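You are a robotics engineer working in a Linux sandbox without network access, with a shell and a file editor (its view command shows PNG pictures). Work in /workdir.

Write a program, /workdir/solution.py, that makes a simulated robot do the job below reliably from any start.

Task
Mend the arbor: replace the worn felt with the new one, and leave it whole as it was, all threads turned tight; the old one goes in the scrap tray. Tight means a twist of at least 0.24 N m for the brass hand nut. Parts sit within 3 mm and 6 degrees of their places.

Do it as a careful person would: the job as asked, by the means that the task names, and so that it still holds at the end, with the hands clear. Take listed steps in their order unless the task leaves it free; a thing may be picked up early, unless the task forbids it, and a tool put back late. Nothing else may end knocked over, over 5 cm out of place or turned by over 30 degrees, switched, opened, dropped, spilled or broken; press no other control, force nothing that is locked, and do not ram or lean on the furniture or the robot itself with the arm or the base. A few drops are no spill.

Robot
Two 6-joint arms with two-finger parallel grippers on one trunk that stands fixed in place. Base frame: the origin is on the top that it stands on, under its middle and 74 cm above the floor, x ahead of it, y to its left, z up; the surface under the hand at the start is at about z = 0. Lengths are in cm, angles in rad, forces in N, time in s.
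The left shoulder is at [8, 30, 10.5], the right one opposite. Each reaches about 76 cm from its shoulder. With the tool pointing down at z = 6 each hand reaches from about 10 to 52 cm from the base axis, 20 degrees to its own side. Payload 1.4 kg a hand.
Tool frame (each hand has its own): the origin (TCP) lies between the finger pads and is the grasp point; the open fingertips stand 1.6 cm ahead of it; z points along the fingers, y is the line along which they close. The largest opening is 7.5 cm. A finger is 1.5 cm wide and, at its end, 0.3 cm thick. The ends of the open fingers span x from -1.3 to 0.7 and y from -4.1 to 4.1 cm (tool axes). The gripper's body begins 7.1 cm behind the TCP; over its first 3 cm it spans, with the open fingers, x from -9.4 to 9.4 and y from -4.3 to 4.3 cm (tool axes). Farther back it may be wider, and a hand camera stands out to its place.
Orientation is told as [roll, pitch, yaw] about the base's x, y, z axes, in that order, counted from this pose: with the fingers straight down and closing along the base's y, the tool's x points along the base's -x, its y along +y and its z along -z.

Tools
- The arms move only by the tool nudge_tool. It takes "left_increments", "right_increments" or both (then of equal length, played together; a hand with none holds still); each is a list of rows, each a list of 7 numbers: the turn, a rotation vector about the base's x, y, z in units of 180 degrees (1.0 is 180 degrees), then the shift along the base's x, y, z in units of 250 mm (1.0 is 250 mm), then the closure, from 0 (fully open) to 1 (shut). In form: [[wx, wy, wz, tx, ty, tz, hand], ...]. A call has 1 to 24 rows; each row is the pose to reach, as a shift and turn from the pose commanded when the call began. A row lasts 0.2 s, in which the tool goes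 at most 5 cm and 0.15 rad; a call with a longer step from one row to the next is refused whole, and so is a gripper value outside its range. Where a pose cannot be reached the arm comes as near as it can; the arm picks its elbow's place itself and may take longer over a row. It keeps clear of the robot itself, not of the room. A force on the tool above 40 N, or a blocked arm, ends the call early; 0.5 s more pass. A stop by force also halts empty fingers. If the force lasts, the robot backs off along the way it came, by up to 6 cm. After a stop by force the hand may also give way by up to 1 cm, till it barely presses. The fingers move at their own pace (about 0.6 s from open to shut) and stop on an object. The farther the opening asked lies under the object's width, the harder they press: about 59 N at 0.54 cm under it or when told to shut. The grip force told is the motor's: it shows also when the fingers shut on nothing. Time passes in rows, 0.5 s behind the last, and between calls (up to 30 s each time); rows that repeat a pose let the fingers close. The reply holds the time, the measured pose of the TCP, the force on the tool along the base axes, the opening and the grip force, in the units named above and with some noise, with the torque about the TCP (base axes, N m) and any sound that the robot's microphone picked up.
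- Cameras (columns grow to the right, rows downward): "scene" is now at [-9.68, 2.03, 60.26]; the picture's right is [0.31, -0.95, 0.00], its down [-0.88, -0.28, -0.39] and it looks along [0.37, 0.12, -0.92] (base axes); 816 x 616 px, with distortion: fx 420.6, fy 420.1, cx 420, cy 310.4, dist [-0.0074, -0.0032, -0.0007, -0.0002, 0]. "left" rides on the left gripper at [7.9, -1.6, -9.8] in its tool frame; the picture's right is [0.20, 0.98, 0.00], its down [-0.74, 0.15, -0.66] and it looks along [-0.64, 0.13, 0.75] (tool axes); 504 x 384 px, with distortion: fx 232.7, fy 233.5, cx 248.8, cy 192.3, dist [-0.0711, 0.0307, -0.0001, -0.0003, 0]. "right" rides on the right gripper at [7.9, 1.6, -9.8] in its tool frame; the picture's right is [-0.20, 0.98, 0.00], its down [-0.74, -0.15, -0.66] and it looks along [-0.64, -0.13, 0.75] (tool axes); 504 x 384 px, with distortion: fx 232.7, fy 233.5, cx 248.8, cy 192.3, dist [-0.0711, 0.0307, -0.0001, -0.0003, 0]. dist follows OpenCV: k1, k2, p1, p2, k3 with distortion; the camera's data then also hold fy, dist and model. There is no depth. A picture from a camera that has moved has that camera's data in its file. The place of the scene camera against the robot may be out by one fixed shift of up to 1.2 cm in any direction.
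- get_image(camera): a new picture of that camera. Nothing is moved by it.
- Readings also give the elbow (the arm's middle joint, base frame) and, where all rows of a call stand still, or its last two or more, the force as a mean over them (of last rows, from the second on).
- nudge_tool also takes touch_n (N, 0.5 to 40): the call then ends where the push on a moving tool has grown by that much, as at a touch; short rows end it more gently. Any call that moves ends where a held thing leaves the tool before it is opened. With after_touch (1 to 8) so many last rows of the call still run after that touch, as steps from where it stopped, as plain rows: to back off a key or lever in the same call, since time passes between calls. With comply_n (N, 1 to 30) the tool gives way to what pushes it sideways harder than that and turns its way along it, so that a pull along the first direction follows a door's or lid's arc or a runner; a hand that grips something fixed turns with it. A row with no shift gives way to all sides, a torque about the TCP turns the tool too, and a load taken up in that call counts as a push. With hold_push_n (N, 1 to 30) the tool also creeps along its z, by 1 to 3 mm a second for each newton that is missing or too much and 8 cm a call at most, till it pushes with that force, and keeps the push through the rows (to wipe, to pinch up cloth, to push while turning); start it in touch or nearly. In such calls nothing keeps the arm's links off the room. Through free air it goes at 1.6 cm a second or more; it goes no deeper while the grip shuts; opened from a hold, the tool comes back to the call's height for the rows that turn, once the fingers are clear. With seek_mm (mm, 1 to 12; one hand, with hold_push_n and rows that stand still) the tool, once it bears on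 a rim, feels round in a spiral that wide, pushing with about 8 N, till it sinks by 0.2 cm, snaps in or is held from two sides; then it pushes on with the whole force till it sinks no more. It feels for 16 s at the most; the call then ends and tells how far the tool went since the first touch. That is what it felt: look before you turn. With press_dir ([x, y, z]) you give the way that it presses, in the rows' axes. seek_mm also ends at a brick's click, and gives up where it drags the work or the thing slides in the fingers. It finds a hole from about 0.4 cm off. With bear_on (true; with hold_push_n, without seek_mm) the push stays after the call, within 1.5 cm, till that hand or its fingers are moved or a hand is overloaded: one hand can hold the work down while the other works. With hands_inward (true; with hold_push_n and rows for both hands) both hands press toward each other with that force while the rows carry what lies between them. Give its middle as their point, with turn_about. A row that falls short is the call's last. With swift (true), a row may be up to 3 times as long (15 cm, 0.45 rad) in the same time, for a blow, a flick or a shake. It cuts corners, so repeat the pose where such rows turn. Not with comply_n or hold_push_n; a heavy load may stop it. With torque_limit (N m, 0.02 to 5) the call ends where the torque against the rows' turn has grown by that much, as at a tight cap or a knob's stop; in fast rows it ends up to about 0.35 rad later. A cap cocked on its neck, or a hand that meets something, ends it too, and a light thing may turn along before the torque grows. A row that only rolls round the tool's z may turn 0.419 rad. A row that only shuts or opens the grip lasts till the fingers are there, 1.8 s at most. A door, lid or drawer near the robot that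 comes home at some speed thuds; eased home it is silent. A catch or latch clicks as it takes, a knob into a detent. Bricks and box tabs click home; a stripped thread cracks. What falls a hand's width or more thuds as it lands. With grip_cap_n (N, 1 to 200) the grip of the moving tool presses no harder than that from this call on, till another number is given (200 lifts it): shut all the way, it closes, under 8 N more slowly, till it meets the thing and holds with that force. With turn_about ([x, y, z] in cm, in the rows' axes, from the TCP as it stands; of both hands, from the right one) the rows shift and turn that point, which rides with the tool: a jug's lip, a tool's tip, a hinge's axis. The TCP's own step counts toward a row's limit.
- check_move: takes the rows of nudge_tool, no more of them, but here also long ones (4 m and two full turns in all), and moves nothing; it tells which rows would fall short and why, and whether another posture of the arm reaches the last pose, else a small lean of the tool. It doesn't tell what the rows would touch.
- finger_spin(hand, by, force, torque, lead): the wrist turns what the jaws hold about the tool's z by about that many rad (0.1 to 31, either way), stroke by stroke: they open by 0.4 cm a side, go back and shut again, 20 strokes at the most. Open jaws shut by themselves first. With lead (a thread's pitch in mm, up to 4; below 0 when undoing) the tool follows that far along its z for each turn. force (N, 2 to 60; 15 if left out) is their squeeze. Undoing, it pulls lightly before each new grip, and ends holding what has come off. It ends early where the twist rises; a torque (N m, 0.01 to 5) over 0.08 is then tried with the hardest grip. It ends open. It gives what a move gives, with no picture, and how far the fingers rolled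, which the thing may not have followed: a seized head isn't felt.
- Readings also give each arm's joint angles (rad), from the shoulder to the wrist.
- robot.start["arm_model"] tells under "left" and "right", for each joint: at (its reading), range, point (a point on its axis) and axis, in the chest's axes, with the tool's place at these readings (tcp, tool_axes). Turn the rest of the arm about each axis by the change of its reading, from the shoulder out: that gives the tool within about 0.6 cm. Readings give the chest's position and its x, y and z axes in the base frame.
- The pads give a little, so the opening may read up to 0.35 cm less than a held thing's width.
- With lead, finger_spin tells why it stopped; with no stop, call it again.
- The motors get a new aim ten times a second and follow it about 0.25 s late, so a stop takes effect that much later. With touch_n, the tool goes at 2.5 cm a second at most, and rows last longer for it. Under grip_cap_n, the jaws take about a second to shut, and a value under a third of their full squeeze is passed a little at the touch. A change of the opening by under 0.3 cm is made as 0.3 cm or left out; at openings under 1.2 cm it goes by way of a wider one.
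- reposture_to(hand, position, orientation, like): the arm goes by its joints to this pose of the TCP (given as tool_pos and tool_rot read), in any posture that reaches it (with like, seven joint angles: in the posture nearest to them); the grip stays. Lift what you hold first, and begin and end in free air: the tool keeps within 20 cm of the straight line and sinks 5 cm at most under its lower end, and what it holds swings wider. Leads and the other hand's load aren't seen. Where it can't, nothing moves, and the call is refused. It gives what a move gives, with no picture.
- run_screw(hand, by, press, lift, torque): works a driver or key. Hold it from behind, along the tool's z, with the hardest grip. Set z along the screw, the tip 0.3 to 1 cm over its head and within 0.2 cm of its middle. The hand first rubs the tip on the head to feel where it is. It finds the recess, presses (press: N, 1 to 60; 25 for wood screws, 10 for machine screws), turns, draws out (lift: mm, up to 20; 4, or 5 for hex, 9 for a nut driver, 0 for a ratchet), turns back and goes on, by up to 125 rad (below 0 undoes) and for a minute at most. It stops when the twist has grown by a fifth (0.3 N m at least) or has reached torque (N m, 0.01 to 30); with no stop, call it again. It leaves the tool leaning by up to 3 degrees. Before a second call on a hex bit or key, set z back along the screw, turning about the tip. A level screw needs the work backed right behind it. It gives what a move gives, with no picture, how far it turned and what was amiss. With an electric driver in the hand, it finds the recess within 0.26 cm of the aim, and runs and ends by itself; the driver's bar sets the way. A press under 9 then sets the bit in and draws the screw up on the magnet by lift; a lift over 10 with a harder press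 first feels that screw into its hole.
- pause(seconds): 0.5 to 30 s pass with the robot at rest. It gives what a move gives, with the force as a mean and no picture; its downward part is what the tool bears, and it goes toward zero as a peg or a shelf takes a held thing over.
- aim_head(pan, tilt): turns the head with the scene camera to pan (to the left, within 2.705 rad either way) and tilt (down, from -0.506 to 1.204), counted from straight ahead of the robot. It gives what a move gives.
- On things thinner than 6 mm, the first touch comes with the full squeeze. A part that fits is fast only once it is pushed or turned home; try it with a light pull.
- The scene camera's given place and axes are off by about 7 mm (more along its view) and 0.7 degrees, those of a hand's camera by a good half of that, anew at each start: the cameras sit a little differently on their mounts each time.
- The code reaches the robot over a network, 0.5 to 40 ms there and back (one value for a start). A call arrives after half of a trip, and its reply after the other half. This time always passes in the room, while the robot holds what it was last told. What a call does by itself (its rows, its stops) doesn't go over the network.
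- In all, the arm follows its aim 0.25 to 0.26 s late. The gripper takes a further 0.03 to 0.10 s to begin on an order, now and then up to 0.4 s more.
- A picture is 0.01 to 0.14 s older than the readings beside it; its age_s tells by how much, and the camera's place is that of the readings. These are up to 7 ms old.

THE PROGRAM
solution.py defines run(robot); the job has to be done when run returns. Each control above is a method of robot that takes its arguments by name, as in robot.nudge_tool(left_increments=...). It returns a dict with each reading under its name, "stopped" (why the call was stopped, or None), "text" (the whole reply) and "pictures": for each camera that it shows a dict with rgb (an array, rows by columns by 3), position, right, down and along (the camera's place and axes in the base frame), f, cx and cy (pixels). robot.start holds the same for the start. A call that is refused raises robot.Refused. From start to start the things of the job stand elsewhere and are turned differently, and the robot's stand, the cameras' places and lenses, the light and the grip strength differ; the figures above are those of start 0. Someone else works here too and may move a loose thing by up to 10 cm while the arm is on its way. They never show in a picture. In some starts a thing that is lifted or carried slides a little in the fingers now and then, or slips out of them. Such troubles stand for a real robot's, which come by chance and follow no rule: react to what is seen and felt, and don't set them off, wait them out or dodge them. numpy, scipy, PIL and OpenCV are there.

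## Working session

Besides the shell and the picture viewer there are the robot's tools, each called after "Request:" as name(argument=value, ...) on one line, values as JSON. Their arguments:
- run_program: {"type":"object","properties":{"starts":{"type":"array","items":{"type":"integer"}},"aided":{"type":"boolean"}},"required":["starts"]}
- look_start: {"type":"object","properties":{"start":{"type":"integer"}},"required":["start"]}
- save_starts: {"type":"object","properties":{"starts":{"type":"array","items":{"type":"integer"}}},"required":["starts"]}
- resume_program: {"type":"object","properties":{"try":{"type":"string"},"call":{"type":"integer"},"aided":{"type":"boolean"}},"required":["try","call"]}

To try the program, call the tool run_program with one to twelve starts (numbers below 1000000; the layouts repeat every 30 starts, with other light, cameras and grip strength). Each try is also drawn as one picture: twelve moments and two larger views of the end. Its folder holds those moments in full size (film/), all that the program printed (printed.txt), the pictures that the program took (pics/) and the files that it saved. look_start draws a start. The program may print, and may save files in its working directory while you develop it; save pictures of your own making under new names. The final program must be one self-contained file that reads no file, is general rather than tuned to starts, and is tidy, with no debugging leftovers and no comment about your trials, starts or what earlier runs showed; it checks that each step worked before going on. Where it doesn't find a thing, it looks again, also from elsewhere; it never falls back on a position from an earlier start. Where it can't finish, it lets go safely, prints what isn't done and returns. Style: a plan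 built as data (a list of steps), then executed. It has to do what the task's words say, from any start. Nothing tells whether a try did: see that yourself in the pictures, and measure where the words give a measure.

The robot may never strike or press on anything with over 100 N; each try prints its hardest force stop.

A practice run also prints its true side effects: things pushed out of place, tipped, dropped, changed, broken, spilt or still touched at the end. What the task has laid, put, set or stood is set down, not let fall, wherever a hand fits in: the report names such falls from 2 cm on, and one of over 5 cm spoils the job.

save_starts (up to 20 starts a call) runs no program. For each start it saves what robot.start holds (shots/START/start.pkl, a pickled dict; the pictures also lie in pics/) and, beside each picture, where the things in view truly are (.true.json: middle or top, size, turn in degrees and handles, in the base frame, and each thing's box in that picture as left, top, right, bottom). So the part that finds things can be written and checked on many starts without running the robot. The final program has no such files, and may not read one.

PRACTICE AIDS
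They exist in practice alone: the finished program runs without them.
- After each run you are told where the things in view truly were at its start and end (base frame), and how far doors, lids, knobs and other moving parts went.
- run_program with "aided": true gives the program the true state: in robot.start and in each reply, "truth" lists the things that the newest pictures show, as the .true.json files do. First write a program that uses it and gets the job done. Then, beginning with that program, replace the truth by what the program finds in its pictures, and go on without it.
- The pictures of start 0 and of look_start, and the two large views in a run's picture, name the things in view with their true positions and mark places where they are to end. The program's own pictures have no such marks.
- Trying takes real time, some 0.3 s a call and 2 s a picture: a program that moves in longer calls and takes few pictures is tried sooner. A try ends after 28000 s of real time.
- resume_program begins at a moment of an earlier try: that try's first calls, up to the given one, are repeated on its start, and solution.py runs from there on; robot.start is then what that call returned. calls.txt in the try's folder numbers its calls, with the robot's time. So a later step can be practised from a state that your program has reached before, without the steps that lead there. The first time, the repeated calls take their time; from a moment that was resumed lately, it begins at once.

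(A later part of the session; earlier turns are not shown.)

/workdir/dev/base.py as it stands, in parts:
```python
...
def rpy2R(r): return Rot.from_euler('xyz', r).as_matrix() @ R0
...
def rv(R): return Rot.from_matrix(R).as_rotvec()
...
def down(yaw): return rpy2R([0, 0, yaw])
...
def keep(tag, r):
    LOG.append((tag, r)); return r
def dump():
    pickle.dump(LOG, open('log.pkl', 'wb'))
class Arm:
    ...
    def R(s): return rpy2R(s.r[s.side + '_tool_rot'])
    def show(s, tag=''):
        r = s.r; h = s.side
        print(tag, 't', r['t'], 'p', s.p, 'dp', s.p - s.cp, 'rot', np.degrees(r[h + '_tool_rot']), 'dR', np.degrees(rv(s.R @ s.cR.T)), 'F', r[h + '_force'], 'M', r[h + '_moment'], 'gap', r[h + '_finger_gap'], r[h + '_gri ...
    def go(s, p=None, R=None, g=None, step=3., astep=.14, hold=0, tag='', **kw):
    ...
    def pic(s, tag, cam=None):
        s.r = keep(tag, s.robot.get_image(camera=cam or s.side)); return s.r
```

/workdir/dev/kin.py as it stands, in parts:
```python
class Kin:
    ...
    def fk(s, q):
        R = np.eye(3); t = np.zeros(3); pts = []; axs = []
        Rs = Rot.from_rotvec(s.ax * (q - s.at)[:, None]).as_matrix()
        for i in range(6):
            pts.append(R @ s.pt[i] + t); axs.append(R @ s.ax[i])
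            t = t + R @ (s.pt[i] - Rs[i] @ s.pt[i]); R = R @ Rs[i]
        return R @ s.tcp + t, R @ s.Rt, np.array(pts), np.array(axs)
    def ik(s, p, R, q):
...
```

```bash
cd /workdir; sed -i 's/        s.r = keep(tag, s.robot.get_image(camera=cam or s.side)); return s.r/        r = s.robot.get_image(camera=cam or s.side); r["reading"] = {k: v for k, v in s.r.items() if k != "pictures"}; return keep(tag, r)/' dev/base.py
python3 - <<'EOF'
exec(open('dev/base.py').read()); exec(open('dev/kin.py').read())
L=pickle.load(open('runs/003_start2/log.pkl','rb'))
st=L[0][1]
K=Kin(st,'left')
for t,r in L[1::3]:
    if 't' not in r: continue
    q=np.array(r['left_joint angles'])[K.idx]; p,R,_,_=K.fk(q)
    print(t,p-r['left_tool_pos'],np.degrees(rv(R@rpy2R(r['left_tool_rot']).T)))
for side in('left','right'):
  K=Kin(st,side)
  for xy in ([19,7],[15,-10],[16.3,22.6],[1,15],[26,-.5]):
    print(side,xy,end='')
    base=np.arctan2(xy[1]-K.pt[0][1],xy[0]-K.pt[0][0])
    for dy in (-110,-90,-60,-30,0,30,60,90,110):
        q=K.at.copy(); q[0]=base*K.ax[0][2]; ok=[]
        for z in np.arange(0,30,.25):
            q,e,m=K.ik(np.array([*xy,z]),down(base+np.radians(dy)),q)
            if e<.02 and m.min()>0: ok.append(float(z))
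        print('  ',round(np.degrees(base)+dy),(ok[0],ok[-1]) if ok else None,end='')
    print()
EOF
```

```text
up [0.02 0.02 0.03] [0.02 0.02 0.12]
grip [ 0.01  0.01 -0.02] [-0.01 -0.02  0.  ]
grip [-0.02 -0.03  0.02] [ 0.07 -0.01  0.  ]
yaw [-0.    0.01  0.01] [0.07 0.04 0.  ]
yaw [-0.04 -0.01 -0.  ] [-0.08  0.07  0.  ]
front [0.03 0.01 0.01] [0.05 0.01 0.12]
front [-0.    0.    0.03] [ 0.03 -0.04  0.  ]
left [19, 7]   -171 (0.0, 17.75)   -151 (0.0, 18.0)   -121 (0.0, 17.75)   -91 (0.0, 17.75)   -61 (0.0, 17.5)   -31 (0.0, 17.75)   -1 (0.0, 17.75)   29 (0.0, 18.0)   49 (0.0, 17.75)
left [15, -10]   -187 (0.0, 14.5)   -167 (0.0, 13.5)   -137 (0.0, 12.0)   -107 (0.0, 10.75)   -77 (0.0, 10.25)   -47 (0.0, 10.75)   -17 (0.0, 12.0)   13 (0.0, 13.5)   33 (0.0, 14.5)
left [16.3, 22.6]   -146 (0.0, 13.5)   -126 (0.0, 14.25)   -96 (0.0, 15.25)   -66 (0.0, 16.0)   -36 (0.0, 16.0)   -6 (0.0, 16.0)   24 (0.0, 15.25)   54 (0.0, 14.25)   74 (0.0, 13.5)
left [1, 15]   -218 (0.0, 15.0)   -198 (0.0, 15.75)   -168 (0.0, 16.5)   -138 (0.0, 17.0)   -108 (0.0, 17.0)   -78 (0.0, 17.0)   -48 (0.0, 16.5)   -18 (0.0, 15.75)   2 (0.0, 15.0)
left [26, -0.5]   -167 (0.0, 16.5)   -147 (0.0, 16.0)   -117 (0.0, 15.0)   -87 (0.0, 14.0)   -57 (0.0, 13.75)   -27 (0.0, 14.0)   3 (0.0, 15.0)   33 (0.0, 16.0)   53 (0.0, 16.5)
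right [19, 7]   -39 (0.0, 15.5)   -19 (0.0, 14.5)   11 (0.0, 13.25)   41 (0.0, 12.25)   71 (0.0, 11.75)   101 (0.0, 12.25)   131 (0.0, 13.25)   161 (0.0, 14.5)   181 (0.0, 15.5)
right [15, -10]   -44 (0.0, 17.25)   -24 (0.0, 17.5)   6 (0.0, 17.75)   36 (0.0, 18.0)   66 (0.0, 18.0)   96 (0.0, 18.0)   126 (0.0, 17.75)   156 (0.0, 17.5)   176 (0.0, 17.25)
right [16.3, 22.6]   -31 None   -11 None   19 None   49 None   79 None   109 None   139 None   169 None   189 None
right [1, 15]   -14 (0.0, 11.5)   6 (0.0, 10.0)   36 (0.0, 7.5)   66 (0.0, 5.5)   96 (0.0, 4.5)   126 (0.0, 5.5)   156 (0.0, 7.5)   186 (0.0, 10.0)   206 (0.0, 11.5)
right [26, -0.5]   -54 (0.0, 16.75)   -34 (0.0, 16.25)   -4 (0.0, 15.25)   26 (0.0, 14.5)   56 (0.0, 14.25)   86 (0.0, 14.5)   116 (0.0, 15.25)   146 (0.0, 16.25)   166 (0.0, 16.75)
```

```bash
cd /workdir; cat > dev/e2.py <<'EOF'
def run(robot):
    keep('start', robot.start)
    L = Arm(robot, 'left')
    L.go([27, 28, 16.5], down(-.1), tag='up')
    L.go([21, 14, 17], down(-.8), tag='over')
    L.go([19, 7, 17], down(-1.05), tag='over')
    L.pic('over')
    for yaw in (-.5, 0, .5, -1.05, -1.6, -2.2):
        L.go([19, 7, 17], down(yaw), tag='yaw'); L.pic('yaw%.1f' % yaw)
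    L.go([19, 7, 17], down(-1.05), tag='yaw')
    L.go([19, 7, 13.5], tag='low'); L.pic('low')
    L.pic('scene','scene')
    L.go([19, 7, 17], down(-1.05), tag='yaw')
    L.go([14, 15, 17], down(-1.05), tag='back');L.pic('back')
    L.go([14, 15, 10], down(-1.05), tag='back');L.pic('back2')
    L.go([12, 16, 10], down(-.7), tag='front'); L.pic('front')
    L.go([12, 16, 5], down(-.7), tag='front'); L.pic('front2')
    L.go([12, 16, 14], down(-.7), tag='front')
    L.go([25.6, 18.8, 14], down(-.5), tag='felt'); L.pic('felt')
    L.go([25.6, 18.8, 7], down(-.5), tag='felt'); L.pic('felt2')
    L.pic('scene','scene')
    dump()
EOF
cat dev/base.py dev/kin.py dev/e2.py > solution.py
cat > dev/sheet.py <<'EOF'
import sys,pickle,cv2,numpy as np,glob
run=sorted(glob.glob('runs/'+sys.argv[1]+'*'))[-1]
L=pickle.load(open(run+'/log.pkl','rb'))
cam=sys.argv[2] if len(sys.argv)>2 else 'left'
ims=[]
for i,(t,r) in enumerate(L):
    if i and cam in r.get('pictures',{}):
        im=r['pictures'][cam]['rgb'][:,:,::-1].copy()
        cv2.putText(im,f'{i} {t}',(5,18),0,.55,(0,255,255),1); ims.append(im)
if len(sys.argv)>3:
    a,b=map(int,sys.argv[3].split(':')); ims=ims[a:b]
n=4 if cam!='scene' else 2
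print(len(ims))
while len(ims)%n: ims.append(ims[0]*0)
cv2.imwrite('v/s.png',np.vstack([np.hstack(ims[i:i+n]) for i in range(0,len(ims),n)]))
EOF
```

```text
(no output)
```

Request:
run_program(starts=[2], aided=true)

```text
start 2: the program ran to its end; ended at 27 s after 35 calls; force stops 0; side effects: none; picture: runs/004_start2/film.png
truly, at the start (base frame, cm): new felt middle [25.6, 18.8, 1.3], turned -44.0 degrees; steel flange middle [19.0, 7.0, 11.5], turned -90.0 degrees; brass hand nut middle [19.0, 7.0, 12.9], turned -90.0 degrees; worn felt middle [19.0, 7.0, 9.7], turned -90.0 degrees; tray top [15.0, -10.0, 0.4], turned -90.0 degrees; gauge holder middle [23.0, 50.0, 2.4], turned -90.0 degrees; black clamp knob middle [9.0, 45.0, 1.1], turned 90.0 degrees; leaflet middle [45.6, 4.5, 13.3], turned -90.0 degrees; blue gauge arm middle [10.4, 53.0, 1.2], turned -86.0 degrees; scrap tray middle [15.0, -10.0, 1.5], turned -90.0 degrees; leaflet middle [41.9, 68.0, 13.3], turned -90.0 degrees; granite gauge stand middle [18.0, 68.0, 9.1], turned -90.0 degrees
truly, at the end (base frame, cm): new felt middle [25.6, 18.8, 1.3], turned -44.0 degrees; steel flange middle [19.0, 7.0, 11.5], turned -90.0 degrees; brass hand nut middle [19.0, 7.0, 12.9], turned -90.0 degrees; worn felt middle [19.0, 7.0, 9.7], turned -90.0 degrees; tray top [15.0, -10.0, 0.4], turned -90.0 degrees; leaflet middle [45.6, 4.5, 13.3], turned -90.0 degrees; black clamp knob middle [9.0, 45.0, 1.1], turned 90.0 degrees; scrap tray middle [15.0, -10.0, 1.5], turned -90.0 degrees; gauge holder middle [23.0, 50.0, 2.4], turned -90.0 degrees; blue gauge arm middle [10.4, 53.0, 1.2], turned -86.0 degrees
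] rot [ 0.29  0.17 -0.29] dR [ 0.29  0.17 -0.29] F [0.6, -1.9, 0.5] M [0.02, -0.01, -0.04] gap 7.49 0.1 stop None
yaw t 8.0 p [19.06  6.92 16.95] dp [ 0.06 -0.08 -0.05] rot [ 0.11  0.11 28.3 ] dR [ 0.05  0.16 -0.34] F [2.6, -2.4, 3.1] M [0.04, 0.02, -0.02] gap 7.49 0.1 stop None
yaw t 11.0 p [19.02  7.06 16.99] dp [ 0.02  0.06 -0.01] rot [ -0.11  -0.11 -59.87] dR [-0.16  0.04  0.29] F [-0.3, -0.2, -0.6] M [0.05, -0.04, 0.08] gap 7.49 0.1 stop None
yaw t 12.5 p [19.12  7.04 16.93] dp [ 0.12  0.04 -0.07] rot [ -0.11  -0.17 -91.39] dR [-0.17  0.12  0.29] F [2.9, -4.5, 2.9] M [0.07, -0.07, 0.1] gap 7.49 0.1 stop None
yaw t 14.1 p [19.14  6.95 16.91] dp [ 0.14 -0.05 -0.09] rot [  -0.17    0.   -125.59] dR [0.1  0.14 0.46] F [2.4, -4.6, 3.0] M [0.04, 0.06, 0.07] gap 7.49 0.1 stop None
yaw t 16.4 p [18.95  7.04 16.96] dp [-0.05  0.04 -0.04] rot [ -0.11  -0.23 -60.5 ] dR [-0.26 -0.01 -0.34] F [-0.6, 1.3, -0.7] M [0.0, -0.03, -0.1] gap 7.49 0.0 stop None
low t 17.4 p [18.98  6.95 13.47] dp [-0.02 -0.05 -0.03] rot [ -0.11   0.   -60.39] dR [-0.06  0.1  -0.23] F [1.5, -1.8, 2.0] M [0.02, 0.05, 0.0] gap 7.49 0.1 stop None
yaw t 18.4 p [19.    7.01 16.95] dp [ 0.    0.01 -0.05] rot [ -0.11  -0.29 -60.5 ] dR [-0.31 -0.04 -0.34] F [-1.3, 2.9, -2.4] M [-0.05, -0.02, -0.04] gap 7.49 0.1 stop None
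back t 19.8 p [14.04 14.95 16.93] dp [ 0.04 -0.05 -0.07] rot [ -0.11  -0.4  -60.39] dR [-0.41 -0.1  -0.23] F [2.0, -2.4, 1.0] M [0.02, -0.03, -0.03] gap 7.49 0.0 stop None
back t 21.0 p [13.95 15.03 10.08] dp [-0.05  0.03  0.08] rot [ -0.11  -0.11 -60.22] dR [-0.16  0.04 -0.06] F [1.3, -3.1, 1.4] M [0.01, 0.0, -0.02] gap 7.49 0.1 stop None
front t 22.1 p [12.04 15.87 10.02] dp [ 0.04 -0.13  0.02] rot [ -0.17  -0.17 -40.51] dR [-0.24 -0.02 -0.4 ] F [0.6, -1.4, 0.0] M [0.02, -0.02, -0.06] gap 7.49 0.1 stop None
front t 23.1 p [11.9  15.85  5.83] dp [-0.1  -0.15  0.83] rot [ -0.74  -0.63 -40.39] dR [-0.98  0.   -0.29] F [-0.3, 0.3, 9.9] M [-0.78, -0.43, 0.05] gap 7.49 0.0 stop None
front t 24.3 p [11.86 16.02 13.85] dp [-0.14  0.02 -0.15] rot [ -0.4    0.11 -40.39] dR [-0.23  0.35 -0.29] F [2.6, -0.5, -0.2] M [-0.09, 0.01, -0.07] gap 7.49 0.1 stop None
felt t 25.8 p [25.53 18.98 14.  ] dp [-0.07  0.18  0.  ] rot [  0.     0.23 -28.59] dR [0.11 0.2  0.06] F [-3.6, 1.7, -2.5] M [0.03, -0.06, 0.06] gap 7.49 0.0 stop None
felt t 27.0 p [25.63 18.8   7.13] dp [0.03 0.   0.13] rot [  0.11  -0.29 -28.71] dR [-0.04 -0.31 -0.06] F [2.6, -2.0, 1.3] M [0.03, 0.02, -0.03] gap 7.49 0.1 stop None
```

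```bash
cd /workdir; ls runs; python3 dev/sheet.py 004
```

```text
003_start2
004_start2
14
```

View /workdir/v/s.png

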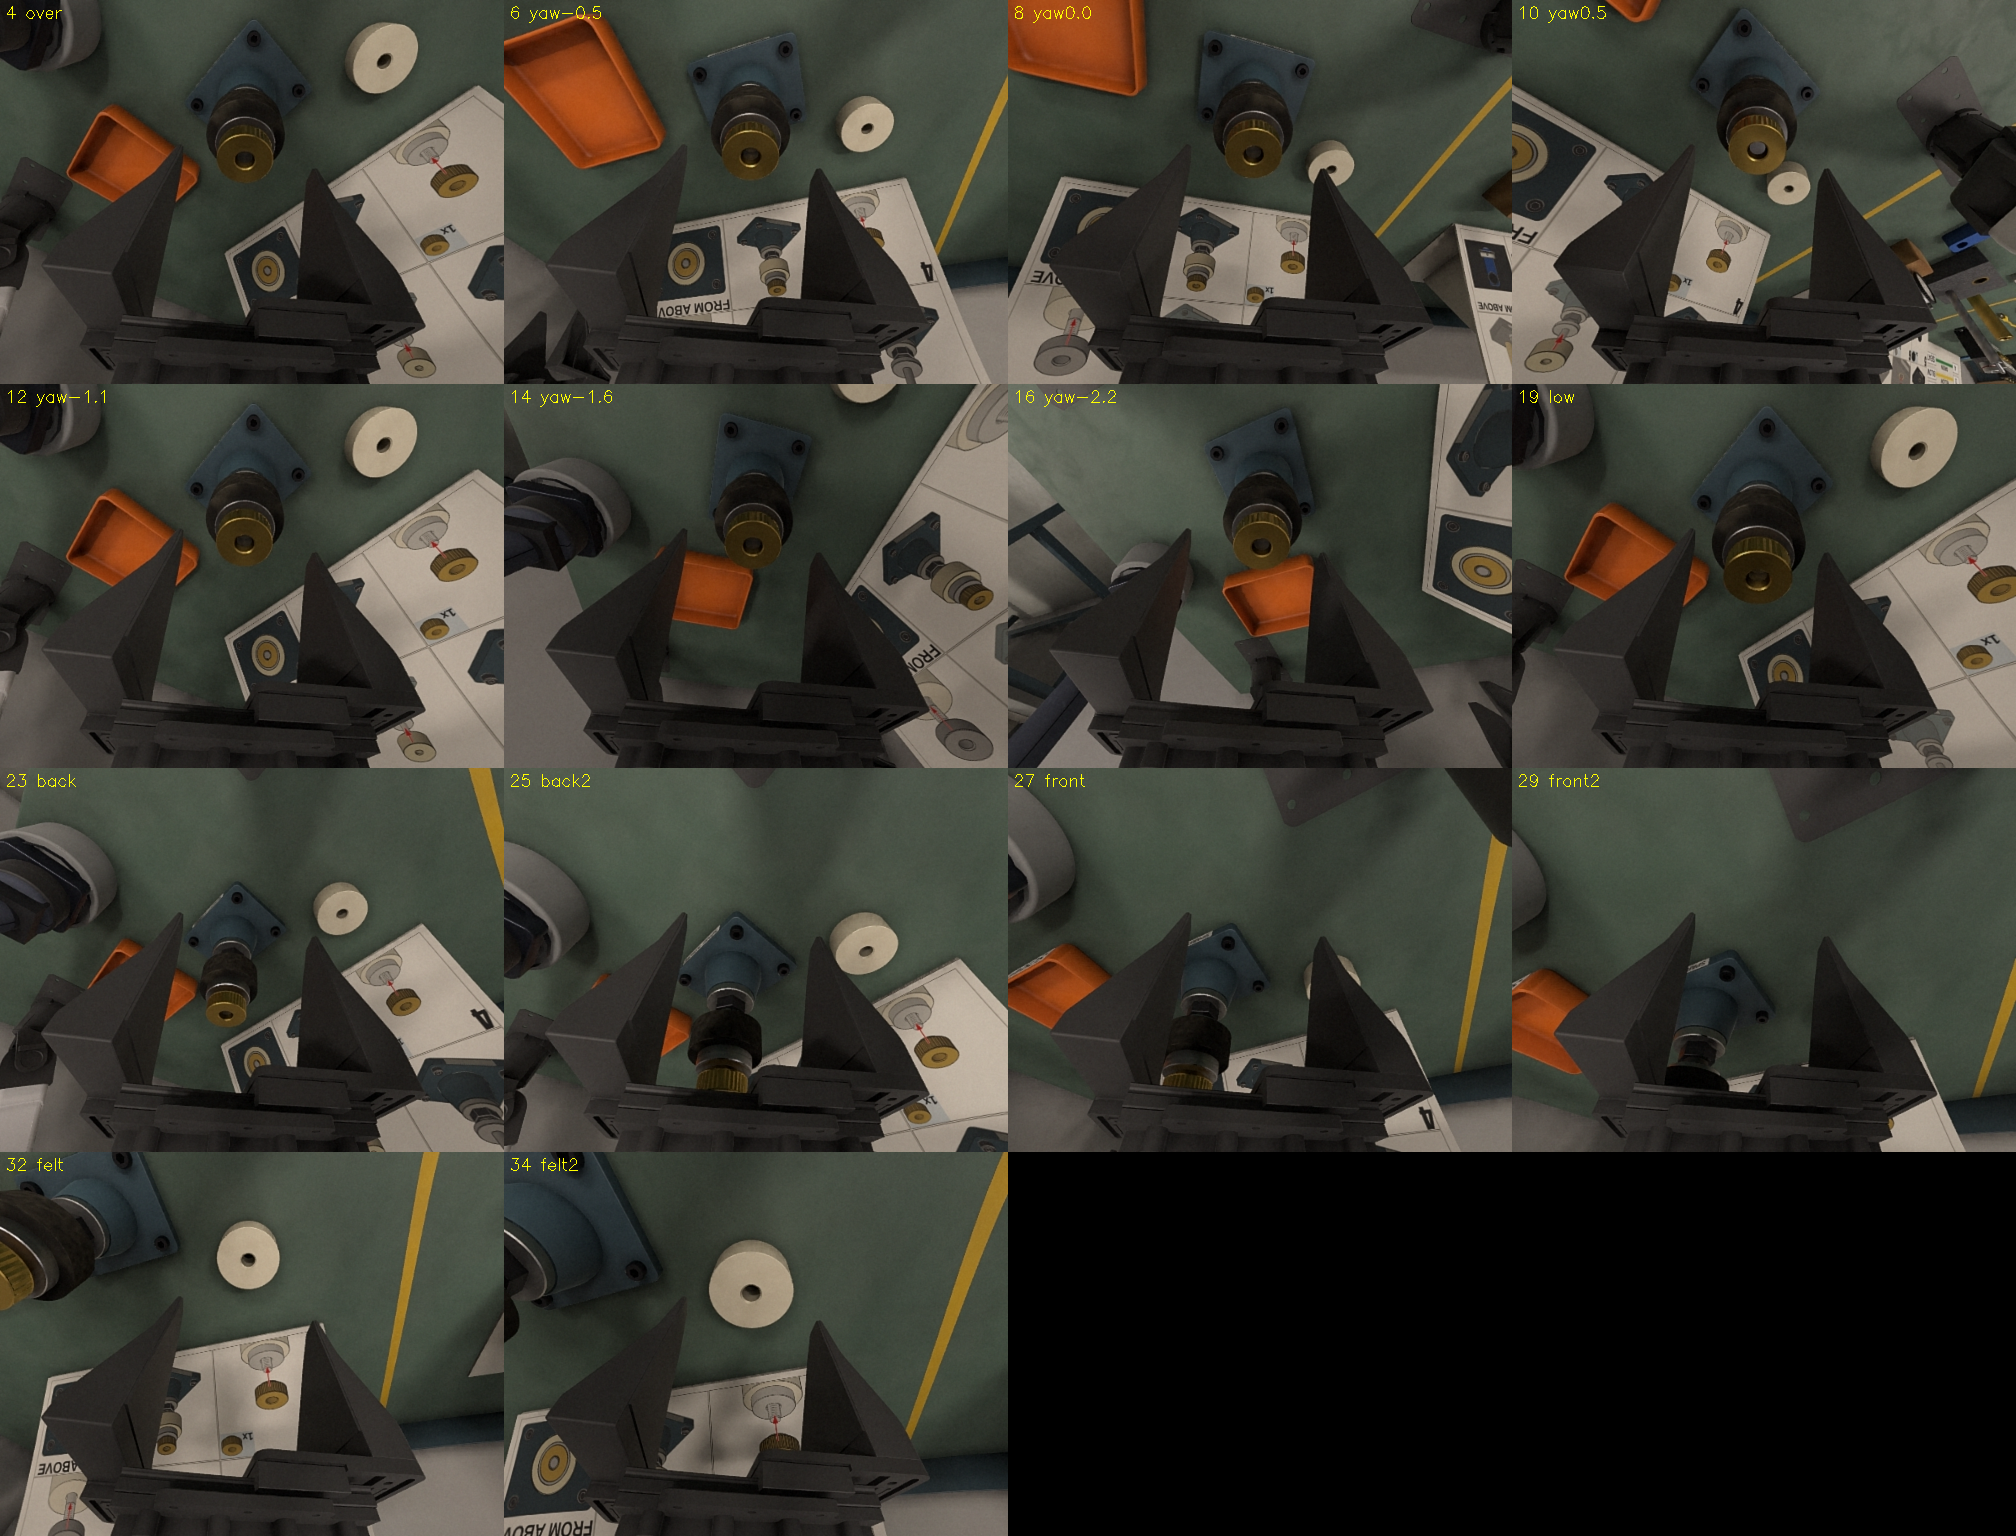

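```bash
cd /workdir; cat > dev/cam.py <<'EOF'
class Cam:
    def __init__(s, pic):
        s.rgb = pic['rgb']; s.o = np.array(pic['position'], float)
        u, _, vt = np.linalg.svd(np.array([pic['right'], pic['down'], pic['along']], float).T); s.R = u @ vt
        s.f = np.array([pic['f'], pic.get('fy', pic['f'])]); s.c = np.array([pic['cx'], pic['cy']]); s.k = np.array(pic.get('dist', np.zeros(5)), float)
    def px(s, P):
        c = (np.asarray(P, float) - s.o) @ s.R
        x = c[..., 0] / c[..., 2]; y = c[..., 1] / c[..., 2]; r2 = x * x + y * y
        k1, k2, p1, p2, k3 = s.k
        m = 1 + r2 * (k1 + r2 * (k2 + r2 * k3))
        return np.stack([x * m + 2 * p1 * x * y + p2 * (r2 + 2 * x * x), y * m + p1 * (r2 + 2 * y * y) + 2 * p2 * x * y], -1) * s.f + s.c
    def ray(s, uv):
        K = np.array([[s.f[0], 0, s.c[0]], [0, s.f[1], s.c[1]], [0, 0, 1]])
        n = cv2.undistortPoints(np.array(uv, float).reshape(-1, 1, 2), K, s.k).reshape(-1, 2)
        d = np.c_[n, np.ones(len(n))] @ s.R.T
        return (d / np.linalg.norm(d, axis=1)[:, None]).reshape(np.shape(uv)[:-1] + (3,))
    def at(s, uv, z):
        d = s.ray(uv); return s.o + d * ((z - s.o[2]) / d[..., 2])[..., None]
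def ring(c, r, n=60, ax=None):
    a = np.linspace(0, 2 * np.pi, n, endpoint=False)
    return np.array(c) + r * np.c_[np.cos(a), np.sin(a), 0 * a]
EOF
cat > dev/tools.py <<'EOF'
for f in ('base','kin','cam'): exec(open(f'/workdir/dev/{f}.py').read())
import glob
def load(n): return pickle.load(open(sorted(glob.glob(f'/workdir/runs/{n}*'))[-1]+'/log.pkl','rb'))
def zoom(rgb,x0,y0,x1,y1,k=6,pts=(),gamma=1.):
    im=rgb[y0:y1,x0:x1,::-1]
    im=(255*(im/255.)**gamma).astype(np.uint8)
    im=cv2.resize(im,None,fx=k,fy=k,interpolation=cv2.INTER_CUBIC)
    for P,col in pts:
        for p in np.reshape(P,(-1,2)):
            if np.all(np.abs(p)<5000): cv2.circle(im,(int(round((p[0]-x0+.5)*k-.5)),int(round((p[1]-y0+.5)*k-.5))),1,col,-1)
    return im
def tile(ims,n,name='s'):
    h=max(i.shape[0] for i in ims); w=max(i.shape[1] for i in ims)
    ims=[np.pad(i,((0,h-i.shape[0]),(0,w-i.shape[1]),(0,0))) for i in ims]
    while len(ims)%n: ims.append(ims[0]*0)
    cv2.imwrite(f'/workdir/v/{name}.png',np.vstack([np.hstack(ims[i:i+n]) for i in range(0,len(ims),n)]))
EOF
python3 - <<'EOF'
exec(open('dev/tools.py').read())
L=load('004')
ims=[]
for i,b in ((19,(170,10,330,230)),(25,(150,125,310,345)),(34,(170,30,330,250))):
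    c=Cam(L[i][1]['pictures']['left'])
    pts=[(c.px(ring([19,7,13.9],1.8,30)),(0,0,255)),(c.px(ring([19,7,10.9],2.9,30)),(0,255,0)),(c.px(ring([25.6,18.8,2.5],2.9,30)),(0,255,0)),(c.px([[19+a,7+b,1.] for a in(-3.7,3.7) for b in (-3.7,3.7)]),(255,255,0))]
    ims.append(zoom(c.rgb,*b,k=4,pts=pts,gamma=.7))
tile(ims,3)
print(L[19][1]['truth'])
EOF
```

```text
[{'name': 'new felt', 'centre': [25.6, 18.8, 1.3], 'size': [5.8, 5.8, 2.5], 'yaw': -44.0, 'tilt': 0, 'foot_top_z': [0.0, 2.5]}, {'name': 'steel flange', 'centre': [19.0, 7.0, 11.5], 'size': [4.2, 4.2, 1.1], 'yaw': -90.0, 'tilt': 0, 'foot_top_z': [10.9, 12.0]}, {'name': 'brass hand nut', 'centre': [19.0, 7.0, 12.9], 'size': [3.6, 3.6, 1.9], 'yaw': -90.0, 'tilt': 0, 'foot_top_z': [12.0, 13.9]}, {'name': 'worn felt', 'centre': [19.0, 7.0, 9.7], 'size': [5.8, 5.8, 2.5], 'yaw': -90.0, 'tilt': 0, 'foot_top_z': [8.4, 10.9]}, {'name': 'tray', 'top': [15.0, -10.0, 0.4], 'size': [11.4, 12.4], 'yaw': -90.0}, {'name': 'scrap tray', 'centre': [15.0, -10.0, 1.5], 'size': [12.0, 13.0, 3.0], 'yaw': -90.0, 'tilt': 0, 'foot_top_z': [0.0, 3.0]}, {'name': 'leaflet', 'centre': [45.6, 4.5, 13.3], 'size': [42.0, 19.3, 26.5], 'yaw': -90.0, 'tilt': 0, 'foot_top_z': [0.0, 26.5]}, {'name': 'black clamp knob', 'centre': [9.0, 45.0, 1.1], 'size': [3.4, 3.4, 2.2], 'yaw': 90.0, 'tilt': 0, 'foot_top_z': [0.0, 2.2]}, {'name': 'gauge holder', 'centre': [23.0, 50.0, 2.4], 'size': [7.0, 6.0, 4.8], 'yaw': -90.0, 'tilt': 0, 'foot_top_z': [0.0, 4.8]}]
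```

View /workdir/v/s.png

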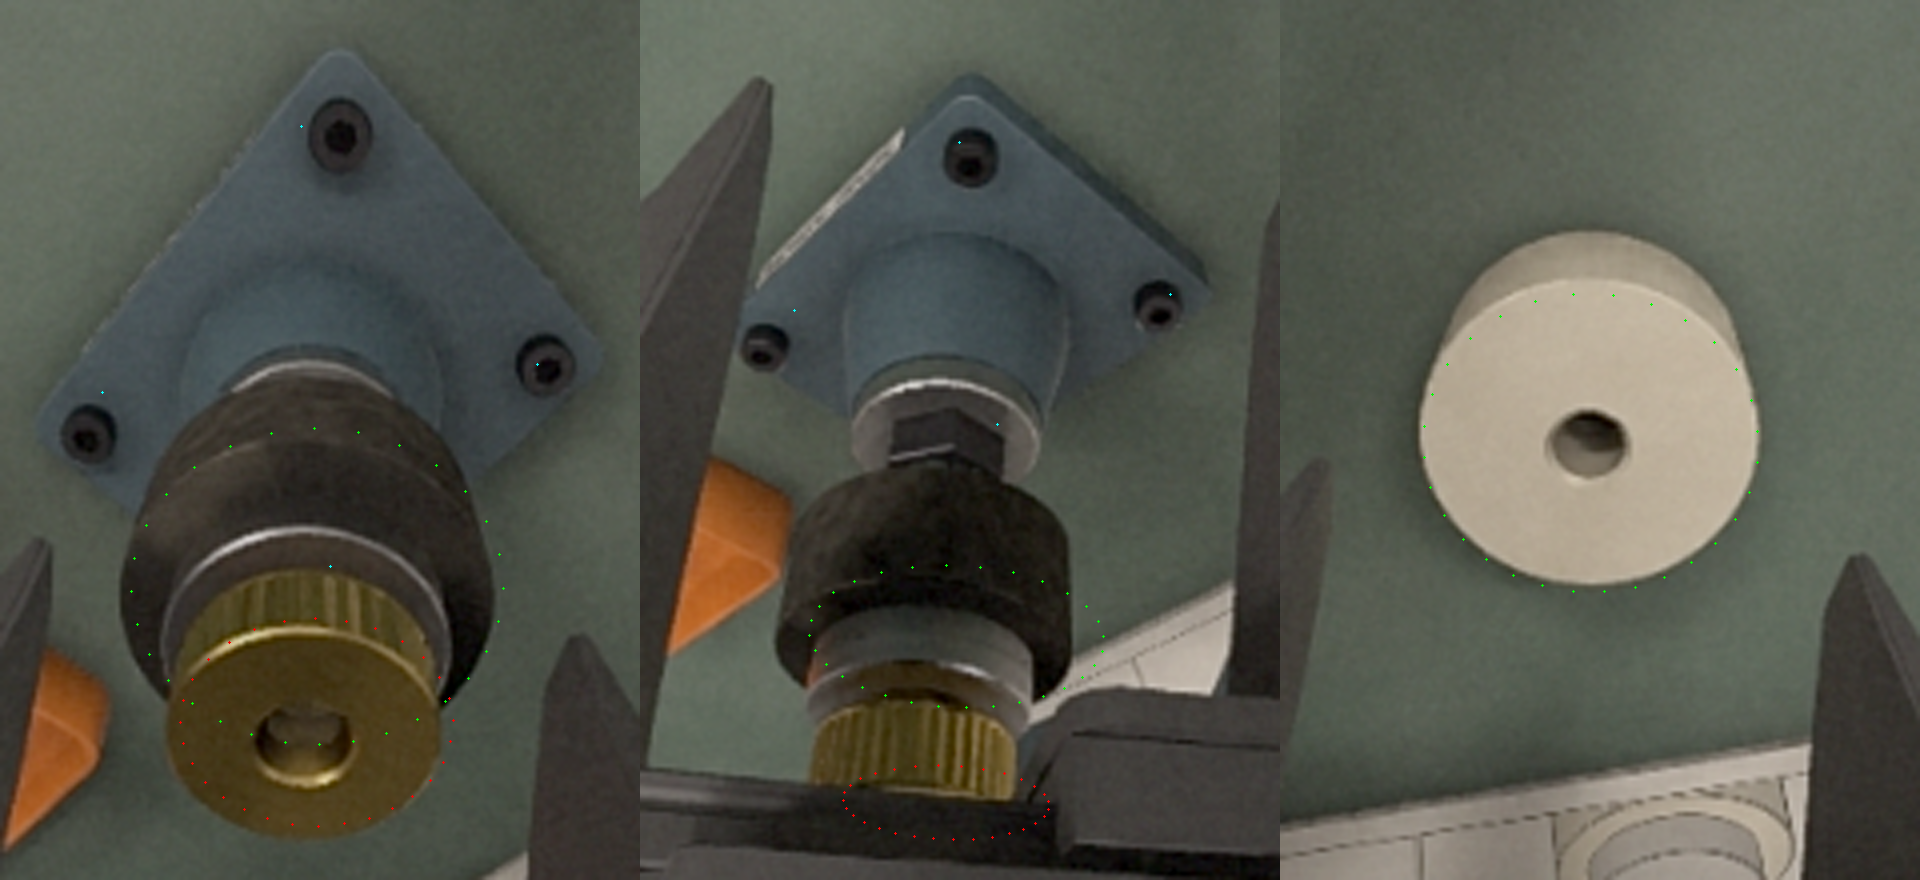

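```bash
cd /workdir; cat >> dev/base.py <<'EOF'
def truth(r, names=('brass hand nut', 'steel flange', 'worn felt', 'new felt')):
    print('   TRUTH', [(t['name'][:6], t['centre'], t['yaw'], t['tilt']) for t in r.get('truth', []) if t['name'] in names])
def brief(r):
    return [l for l in r['text'].split('\n') if not l.startswith(('right', 'chest', 'head', 'left_', 't:'))]
EOF
cat > dev/e3.py <<'EOF'
def run(robot):
    keep('start', robot.start)
    L = Arm(robot, 'left')
    L.go([27, 28, 16.5], down(-.1), tag='up')
    L.go([21, 14, 17], down(-.8), tag='over')
    L.go([19, 7, 17], down(-1.05), tag='over')
    L.go([19.05, 6.85, 13.9], tag='low'); L.pic('low')
    L.go(g=1, tag='shut', grip_cap_n=30); truth(L.pic('shut'))
    for i in range(8):
        L.r = keep('spin', robot.finger_spin(hand='left', by=-6.28, force=30, lead=-1.5))
        L.show('spin'); print(brief(L.r)); truth(L.pic('spin'))
        if L.r['left_finger_gap'] < 3.8: break
    dump()
EOF
cat dev/base.py dev/kin.py dev/e3.py > solution.py
```

```text
(no output)
```

Request:
run_program(starts=[2], aided=true)

```text
start 2: the program ran to its end; ended at 185 s after 13 calls; force stops 0; side effects: pa worn is still touched; picture: runs/005_start2/film.png
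truly, at the start (base frame, cm): new felt middle [25.6, 18.8, 1.3], turned -44.0 degrees; steel flange middle [19.0, 7.0, 11.5], turned -90.0 degrees; brass hand nut middle [19.0, 7.0, 12.9], turned -90.0 degrees; worn felt middle [19.0, 7.0, 9.7], turned -90.0 degrees; tray top [15.0, -10.0, 0.4], turned -90.0 degrees; gauge holder middle [23.0, 50.0, 2.4], turned -90.0 degrees; black clamp knob middle [9.0, 45.0, 1.1], turned 90.0 degrees; leaflet middle [45.6, 4.5, 13.3], turned -90.0 degrees; blue gauge arm middle [10.4, 53.0, 1.2], turned -86.0 degrees; scrap tray middle [15.0, -10.0, 1.5], turned -90.0 degrees; leaflet middle [41.9, 68.0, 13.3], turned -90.0 degrees; granite gauge stand middle [18.0, 68.0, 9.1], turned -90.0 degrees
truly, at the end (base frame, cm): new felt middle [25.6, 18.8, 1.3], turned -44.0 degrees; steel flange middle [19.0, 7.0, 11.4], turned -112.0 degrees; brass hand nut middle [19.0, 7.0, 13.0], turned 7.0 degrees; worn felt middle [19.0, 7.0, 9.6], turned -105.0 degrees; tray top [15.0, -10.0, 0.4], turned -90.0 degrees; scrap tray middle [15.0, -10.0, 1.5], turned -90.0 degrees; leaflet middle [45.6, 4.5, 13.3], turned -90.0 degrees; black clamp knob middle [9.0, 45.0, 1.1], turned 90.0 degrees; dial gauge middle [23.0, 50.0, 6.2], turned -90.0 degrees; gauge holder middle [23.0, 50.0, 2.4], turned -90.0 degrees
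up t 1.0 p [26.99 28.07 16.27] dp [-0.01  0.07 -0.23] rot [ 0.    0.23 -5.61] dR [0.02 0.23 0.11] F [0.7, 0.2, -2.6] M [-0.03, -0.07, -0.01] gap 7.49 0.0 stop None
over t 2.7 p [21.01 14.02 16.93] dp [ 0.01  0.02 -0.07] rot [ -0.11  -0.29 -45.78] dR [-0.29 -0.12  0.06] F [2.0, -2.0, 1.6] M [0.03, -0.04, 0.02] gap 7.49 0.0 stop None
over t 3.9 p [18.96  7.1  16.95] dp [-0.04  0.1  -0.05] rot [  0.    -0.11 -59.82] dR [-0.1  -0.06  0.34] F [-0.8, 2.4, -1.6] M [0.03, -0.06, -0.01] gap 7.49 0.0 stop None
low t 4.8 p [19.14  6.88 13.91] dp [0.09 0.03 0.01] rot [  0.    -0.11 -59.7 ] dR [-0.1  -0.06  0.46] F [2.2, -3.9, 2.9] M [0.08, 0.05, 0.03] gap 7.49 0.0 stop None
shut t 7.4 p [18.99  6.82 13.94] dp [-0.06 -0.03  0.04] rot [ -0.29   0.   -60.22] dR [-0.14  0.25 -0.06] F [-0.6, 1.1, 0.7] M [-0.09, 0.0, 0.0] gap 3.55 28.2 stop None
   TRUTH [('new fe', [25.6, 18.8, 1.3], -44.0, 0), ('steel ', [19.0, 7.0, 11.4], -90.0, 0), ('brass ', [19.0, 7.0, 12.9], -90.0, 0), ('worn f', [19.0, 7.0, 9.7], -90.0, 0)]
spin t 81.4 p [19.04  6.79 13.41] dp [-0.01 -0.06 -0.49] rot [-0.17  1.03 65.89] dR [ -0.28   1.26 126.05] F [0.2, 0.4, 0.6] M [-0.03, 0.03, -0.01] gap 7.49 0.1 stop None
['fingers rolled: -1.798', 'strokes: 5']
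   TRUTH [('new fe', [25.6, 18.8, 1.3], -44.0, 0), ('steel ', [19.0, 7.0, 11.5], -90.0, 0), ('brass ', [19.0, 7.0, 13.0], 7.0, 0), ('worn f', [19.0, 7.0, 9.7], -90.0, 0)]
spin t 145.7 p [19.25  7.22 13.31] dp [ 0.2   0.37 -0.59] rot [ 1.09  1.78 67.78] dR [  1.2    2.29 127.91] F [-0.8, 0.5, 1.0] M [0.03, 0.02, -0.02] gap 7.49 0.0 stop None
['fingers rolled: -0.052', 'strokes: 3']
   TRUTH [('new fe', [25.6, 18.8, 1.3], -44.0, 0), ('steel ', [19.0, 7.0, 11.5], -93.0, 0), ('brass ', [19.0, 7.0, 13.0], 7.0, 0), ('worn f', [19.0, 7.0, 9.7], -91.0, 0)]
spin t 185.0 p [20.07  9.15 12.75] dp [ 1.02  2.3  -1.15] rot [ 0.92 -1.6  70.07] dR [  1.32  -1.9  130.23] F [0.8, -0.9, 1.5] M [0.1, -0.02, 0.03] gap 0.0 24.1 stop the grip shut on nothing
['fingers rolled: 0.0', 'strokes: 0', 'stopped: the grip shut on nothing']
   TRUTH [('new fe', [25.6, 18.8, 1.3], -44.0, 0), ('steel ', [19.0, 7.0, 11.4], -112.0, 0), ('brass ', [19.0, 7.0, 13.0], 7.0, 0), ('worn f', [19.0, 7.0, 9.6], -105.0, 0)]
```

```bash
cd /workdir; cat runs/005*/printed.txt; python3 dev/sheet.py 005
```

```text
up t 1.0 p [26.99 28.07 16.27] dp [-0.01  0.07 -0.23] rot [ 0.    0.23 -5.61] dR [0.02 0.23 0.11] F [0.7, 0.2, -2.6] M [-0.03, -0.07, -0.01] gap 7.49 0.0 stop None
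over t 2.7 p [21.01 14.02 16.93] dp [ 0.01  0.02 -0.07] rot [ -0.11  -0.29 -45.78] dR [-0.29 -0.12  0.06] F [2.0, -2.0, 1.6] M [0.03, -0.04, 0.02] gap 7.49 0.0 stop None
over t 3.9 p [18.96  7.1  16.95] dp [-0.04  0.1  -0.05] rot [  0.    -0.11 -59.82] dR [-0.1  -0.06  0.34] F [-0.8, 2.4, -1.6] M [0.03, -0.06, -0.01] gap 7.49 0.0 stop None
low t 4.8 p [19.14  6.88 13.91] dp [0.09 0.03 0.01] rot [  0.    -0.11 -59.7 ] dR [-0.1  -0.06  0.46] F [2.2, -3.9, 2.9] M [0.08, 0.05, 0.03] gap 7.49 0.0 stop None
shut t 7.4 p [18.99  6.82 13.94] dp [-0.06 -0.03  0.04] rot [ -0.29   0.   -60.22] dR [-0.14  0.25 -0.06] F [-0.6, 1.1, 0.7] M [-0.09, 0.0, 0.0] gap 3.55 28.2 stop None
   TRUTH [('new fe', [25.6, 18.8, 1.3], -44.0, 0), ('steel ', [19.0, 7.0, 11.4], -90.0, 0), ('brass ', [19.0, 7.0, 12.9], -90.0, 0), ('worn f', [19.0, 7.0, 9.7], -90.0, 0)]
spin t 81.4 p [19.04  6.79 13.41] dp [-0.01 -0.06 -0.49] rot [-0.17  1.03 65.89] dR [ -0.28   1.26 126.05] F [0.2, 0.4, 0.6] M [-0.03, 0.03, -0.01] gap 7.49 0.1 stop None
['fingers rolled: -1.798', 'strokes: 5']
   TRUTH [('new fe', [25.6, 18.8, 1.3], -44.0, 0), ('steel ', [19.0, 7.0, 11.5], -90.0, 0), ('brass ', [19.0, 7.0, 13.0], 7.0, 0), ('worn f', [19.0, 7.0, 9.7], -90.0, 0)]
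spin t 145.7 p [19.25  7.22 13.31] dp [ 0.2   0.37 -0.59] rot [ 1.09  1.78 67.78] dR [  1.2    2.29 127.91] F [-0.8, 0.5, 1.0] M [0.03, 0.02, -0.02] gap 7.49 0.0 stop None
['fingers rolled: -0.052', 'strokes: 3']
   TRUTH [('new fe', [25.6, 18.8, 1.3], -44.0, 0), ('steel ', [19.0, 7.0, 11.5], -93.0, 0), ('brass ', [19.0, 7.0, 13.0], 7.0, 0), ('worn f', [19.0, 7.0, 9.7], -91.0, 0)]
spin t 185.0 p [20.07  9.15 12.75] dp [ 1.02  2.3  -1.15] rot [ 0.92 -1.6  70.07] dR [  1.32  -1.9  130.23] F [0.8, -0.9, 1.5] M [0.1, -0.02, 0.03] gap 0.0 24.1 stop the grip shut on nothing
['fingers rolled: 0.0', 'strokes: 0', 'stopped: the grip shut on nothing']
   TRUTH [('new fe', [25.6, 18.8, 1.3], -44.0, 0), ('steel ', [19.0, 7.0, 11.4], -112.0, 0), ('brass ', [19.0, 7.0, 13.0], 7.0, 0), ('worn f', [19.0, 7.0, 9.6], -105.0, 0)]
5
```

View /workdir/v/s.png

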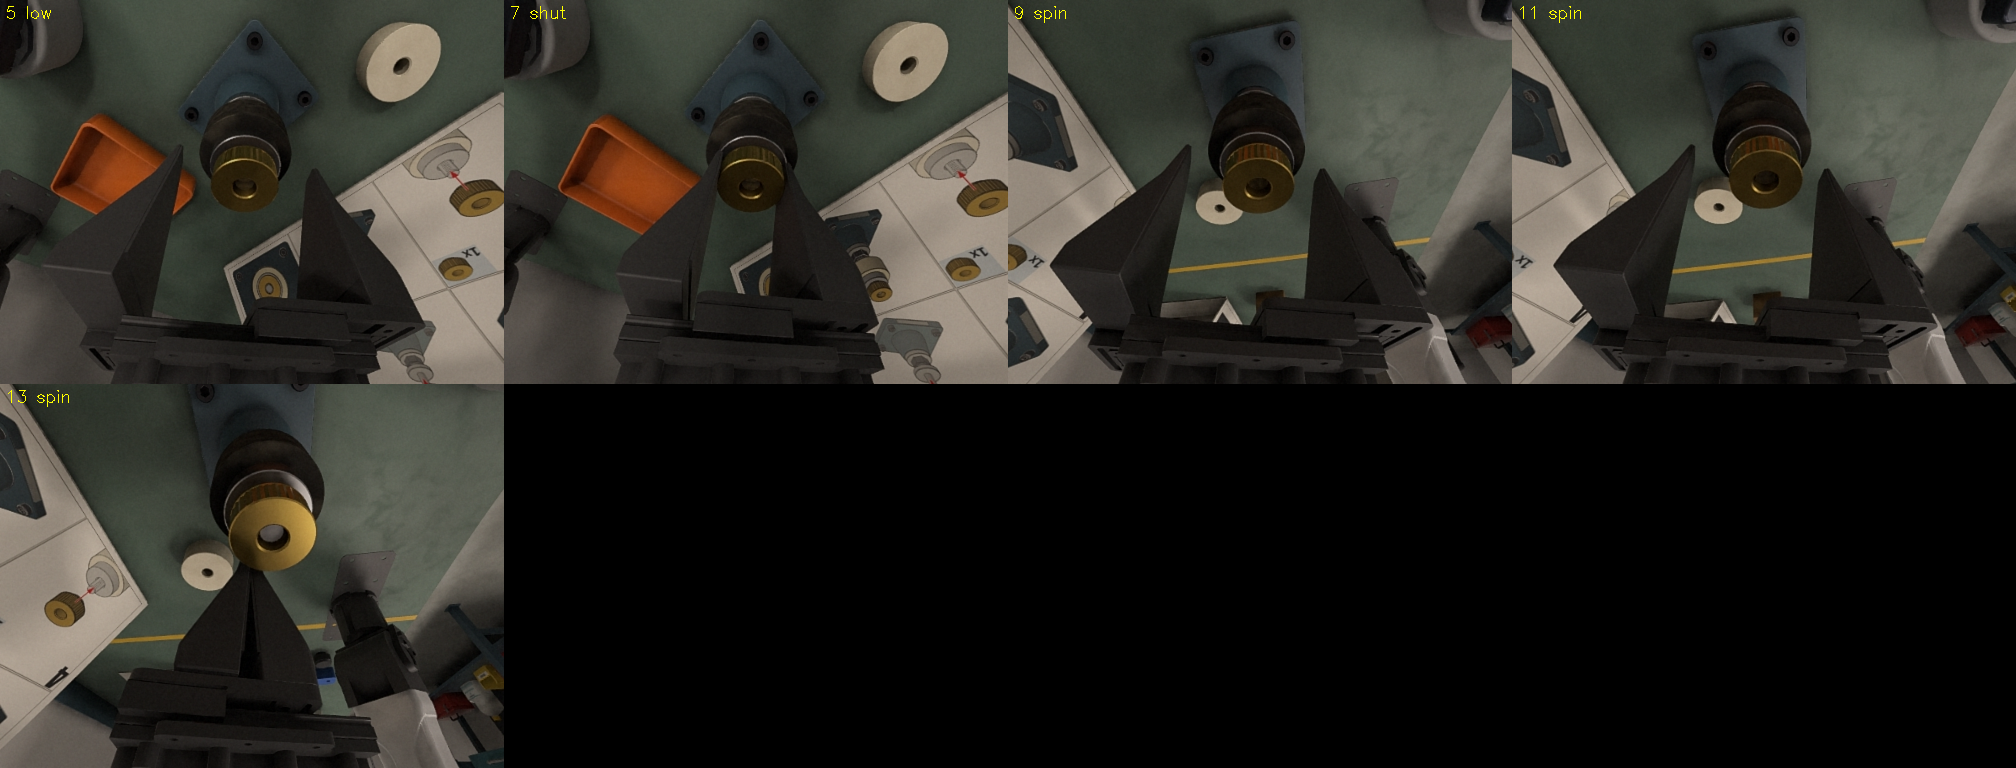

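```bash
cd /workdir; cat > dev/e4.py <<'EOF'
def run(robot):
    keep('start', robot.start)
    L = Arm(robot, 'left')
    L.go([27, 28, 16.5], down(-.1), tag='up')
    L.go([21, 14, 17], down(-.8), tag='over')
    L.go([19, 7, 17], down(-1.05), tag='over')
    a0, a1 = -2.3, .3
    z = 13.9
    L.go([19.05, 6.85, z], down(a0), tag='low', g=.3)
    for i in range(20):
        L.go(g=1, tag='shut', grip_cap_n=60 if i < 1 else 30)
        if i < 2: L.pic('shut')
        z += .15 * (a1 - a0) / 6.283
        L.go([19.05, 6.85, z], down(a1), tag='turn')
        r = L.pic('turn'); truth(r)
        nz = [t for t in r['truth'] if t['name'].startswith('brass')][0]
        z = nz['centre'][2] + 1.0
        if nz['centre'][2] > 14.3 or nz['tilt'] > 1: break
        L.go(g=.3, tag='open')
        L.go([19.05, 6.85, z], down(a0), tag='back')
    L.go([19.05, 6.85, 16.5], tag='lift'); truth(L.pic('lift'))
    dump()
EOF
cat dev/base.py dev/kin.py dev/e4.py > solution.py
```

```text
(no output)
```

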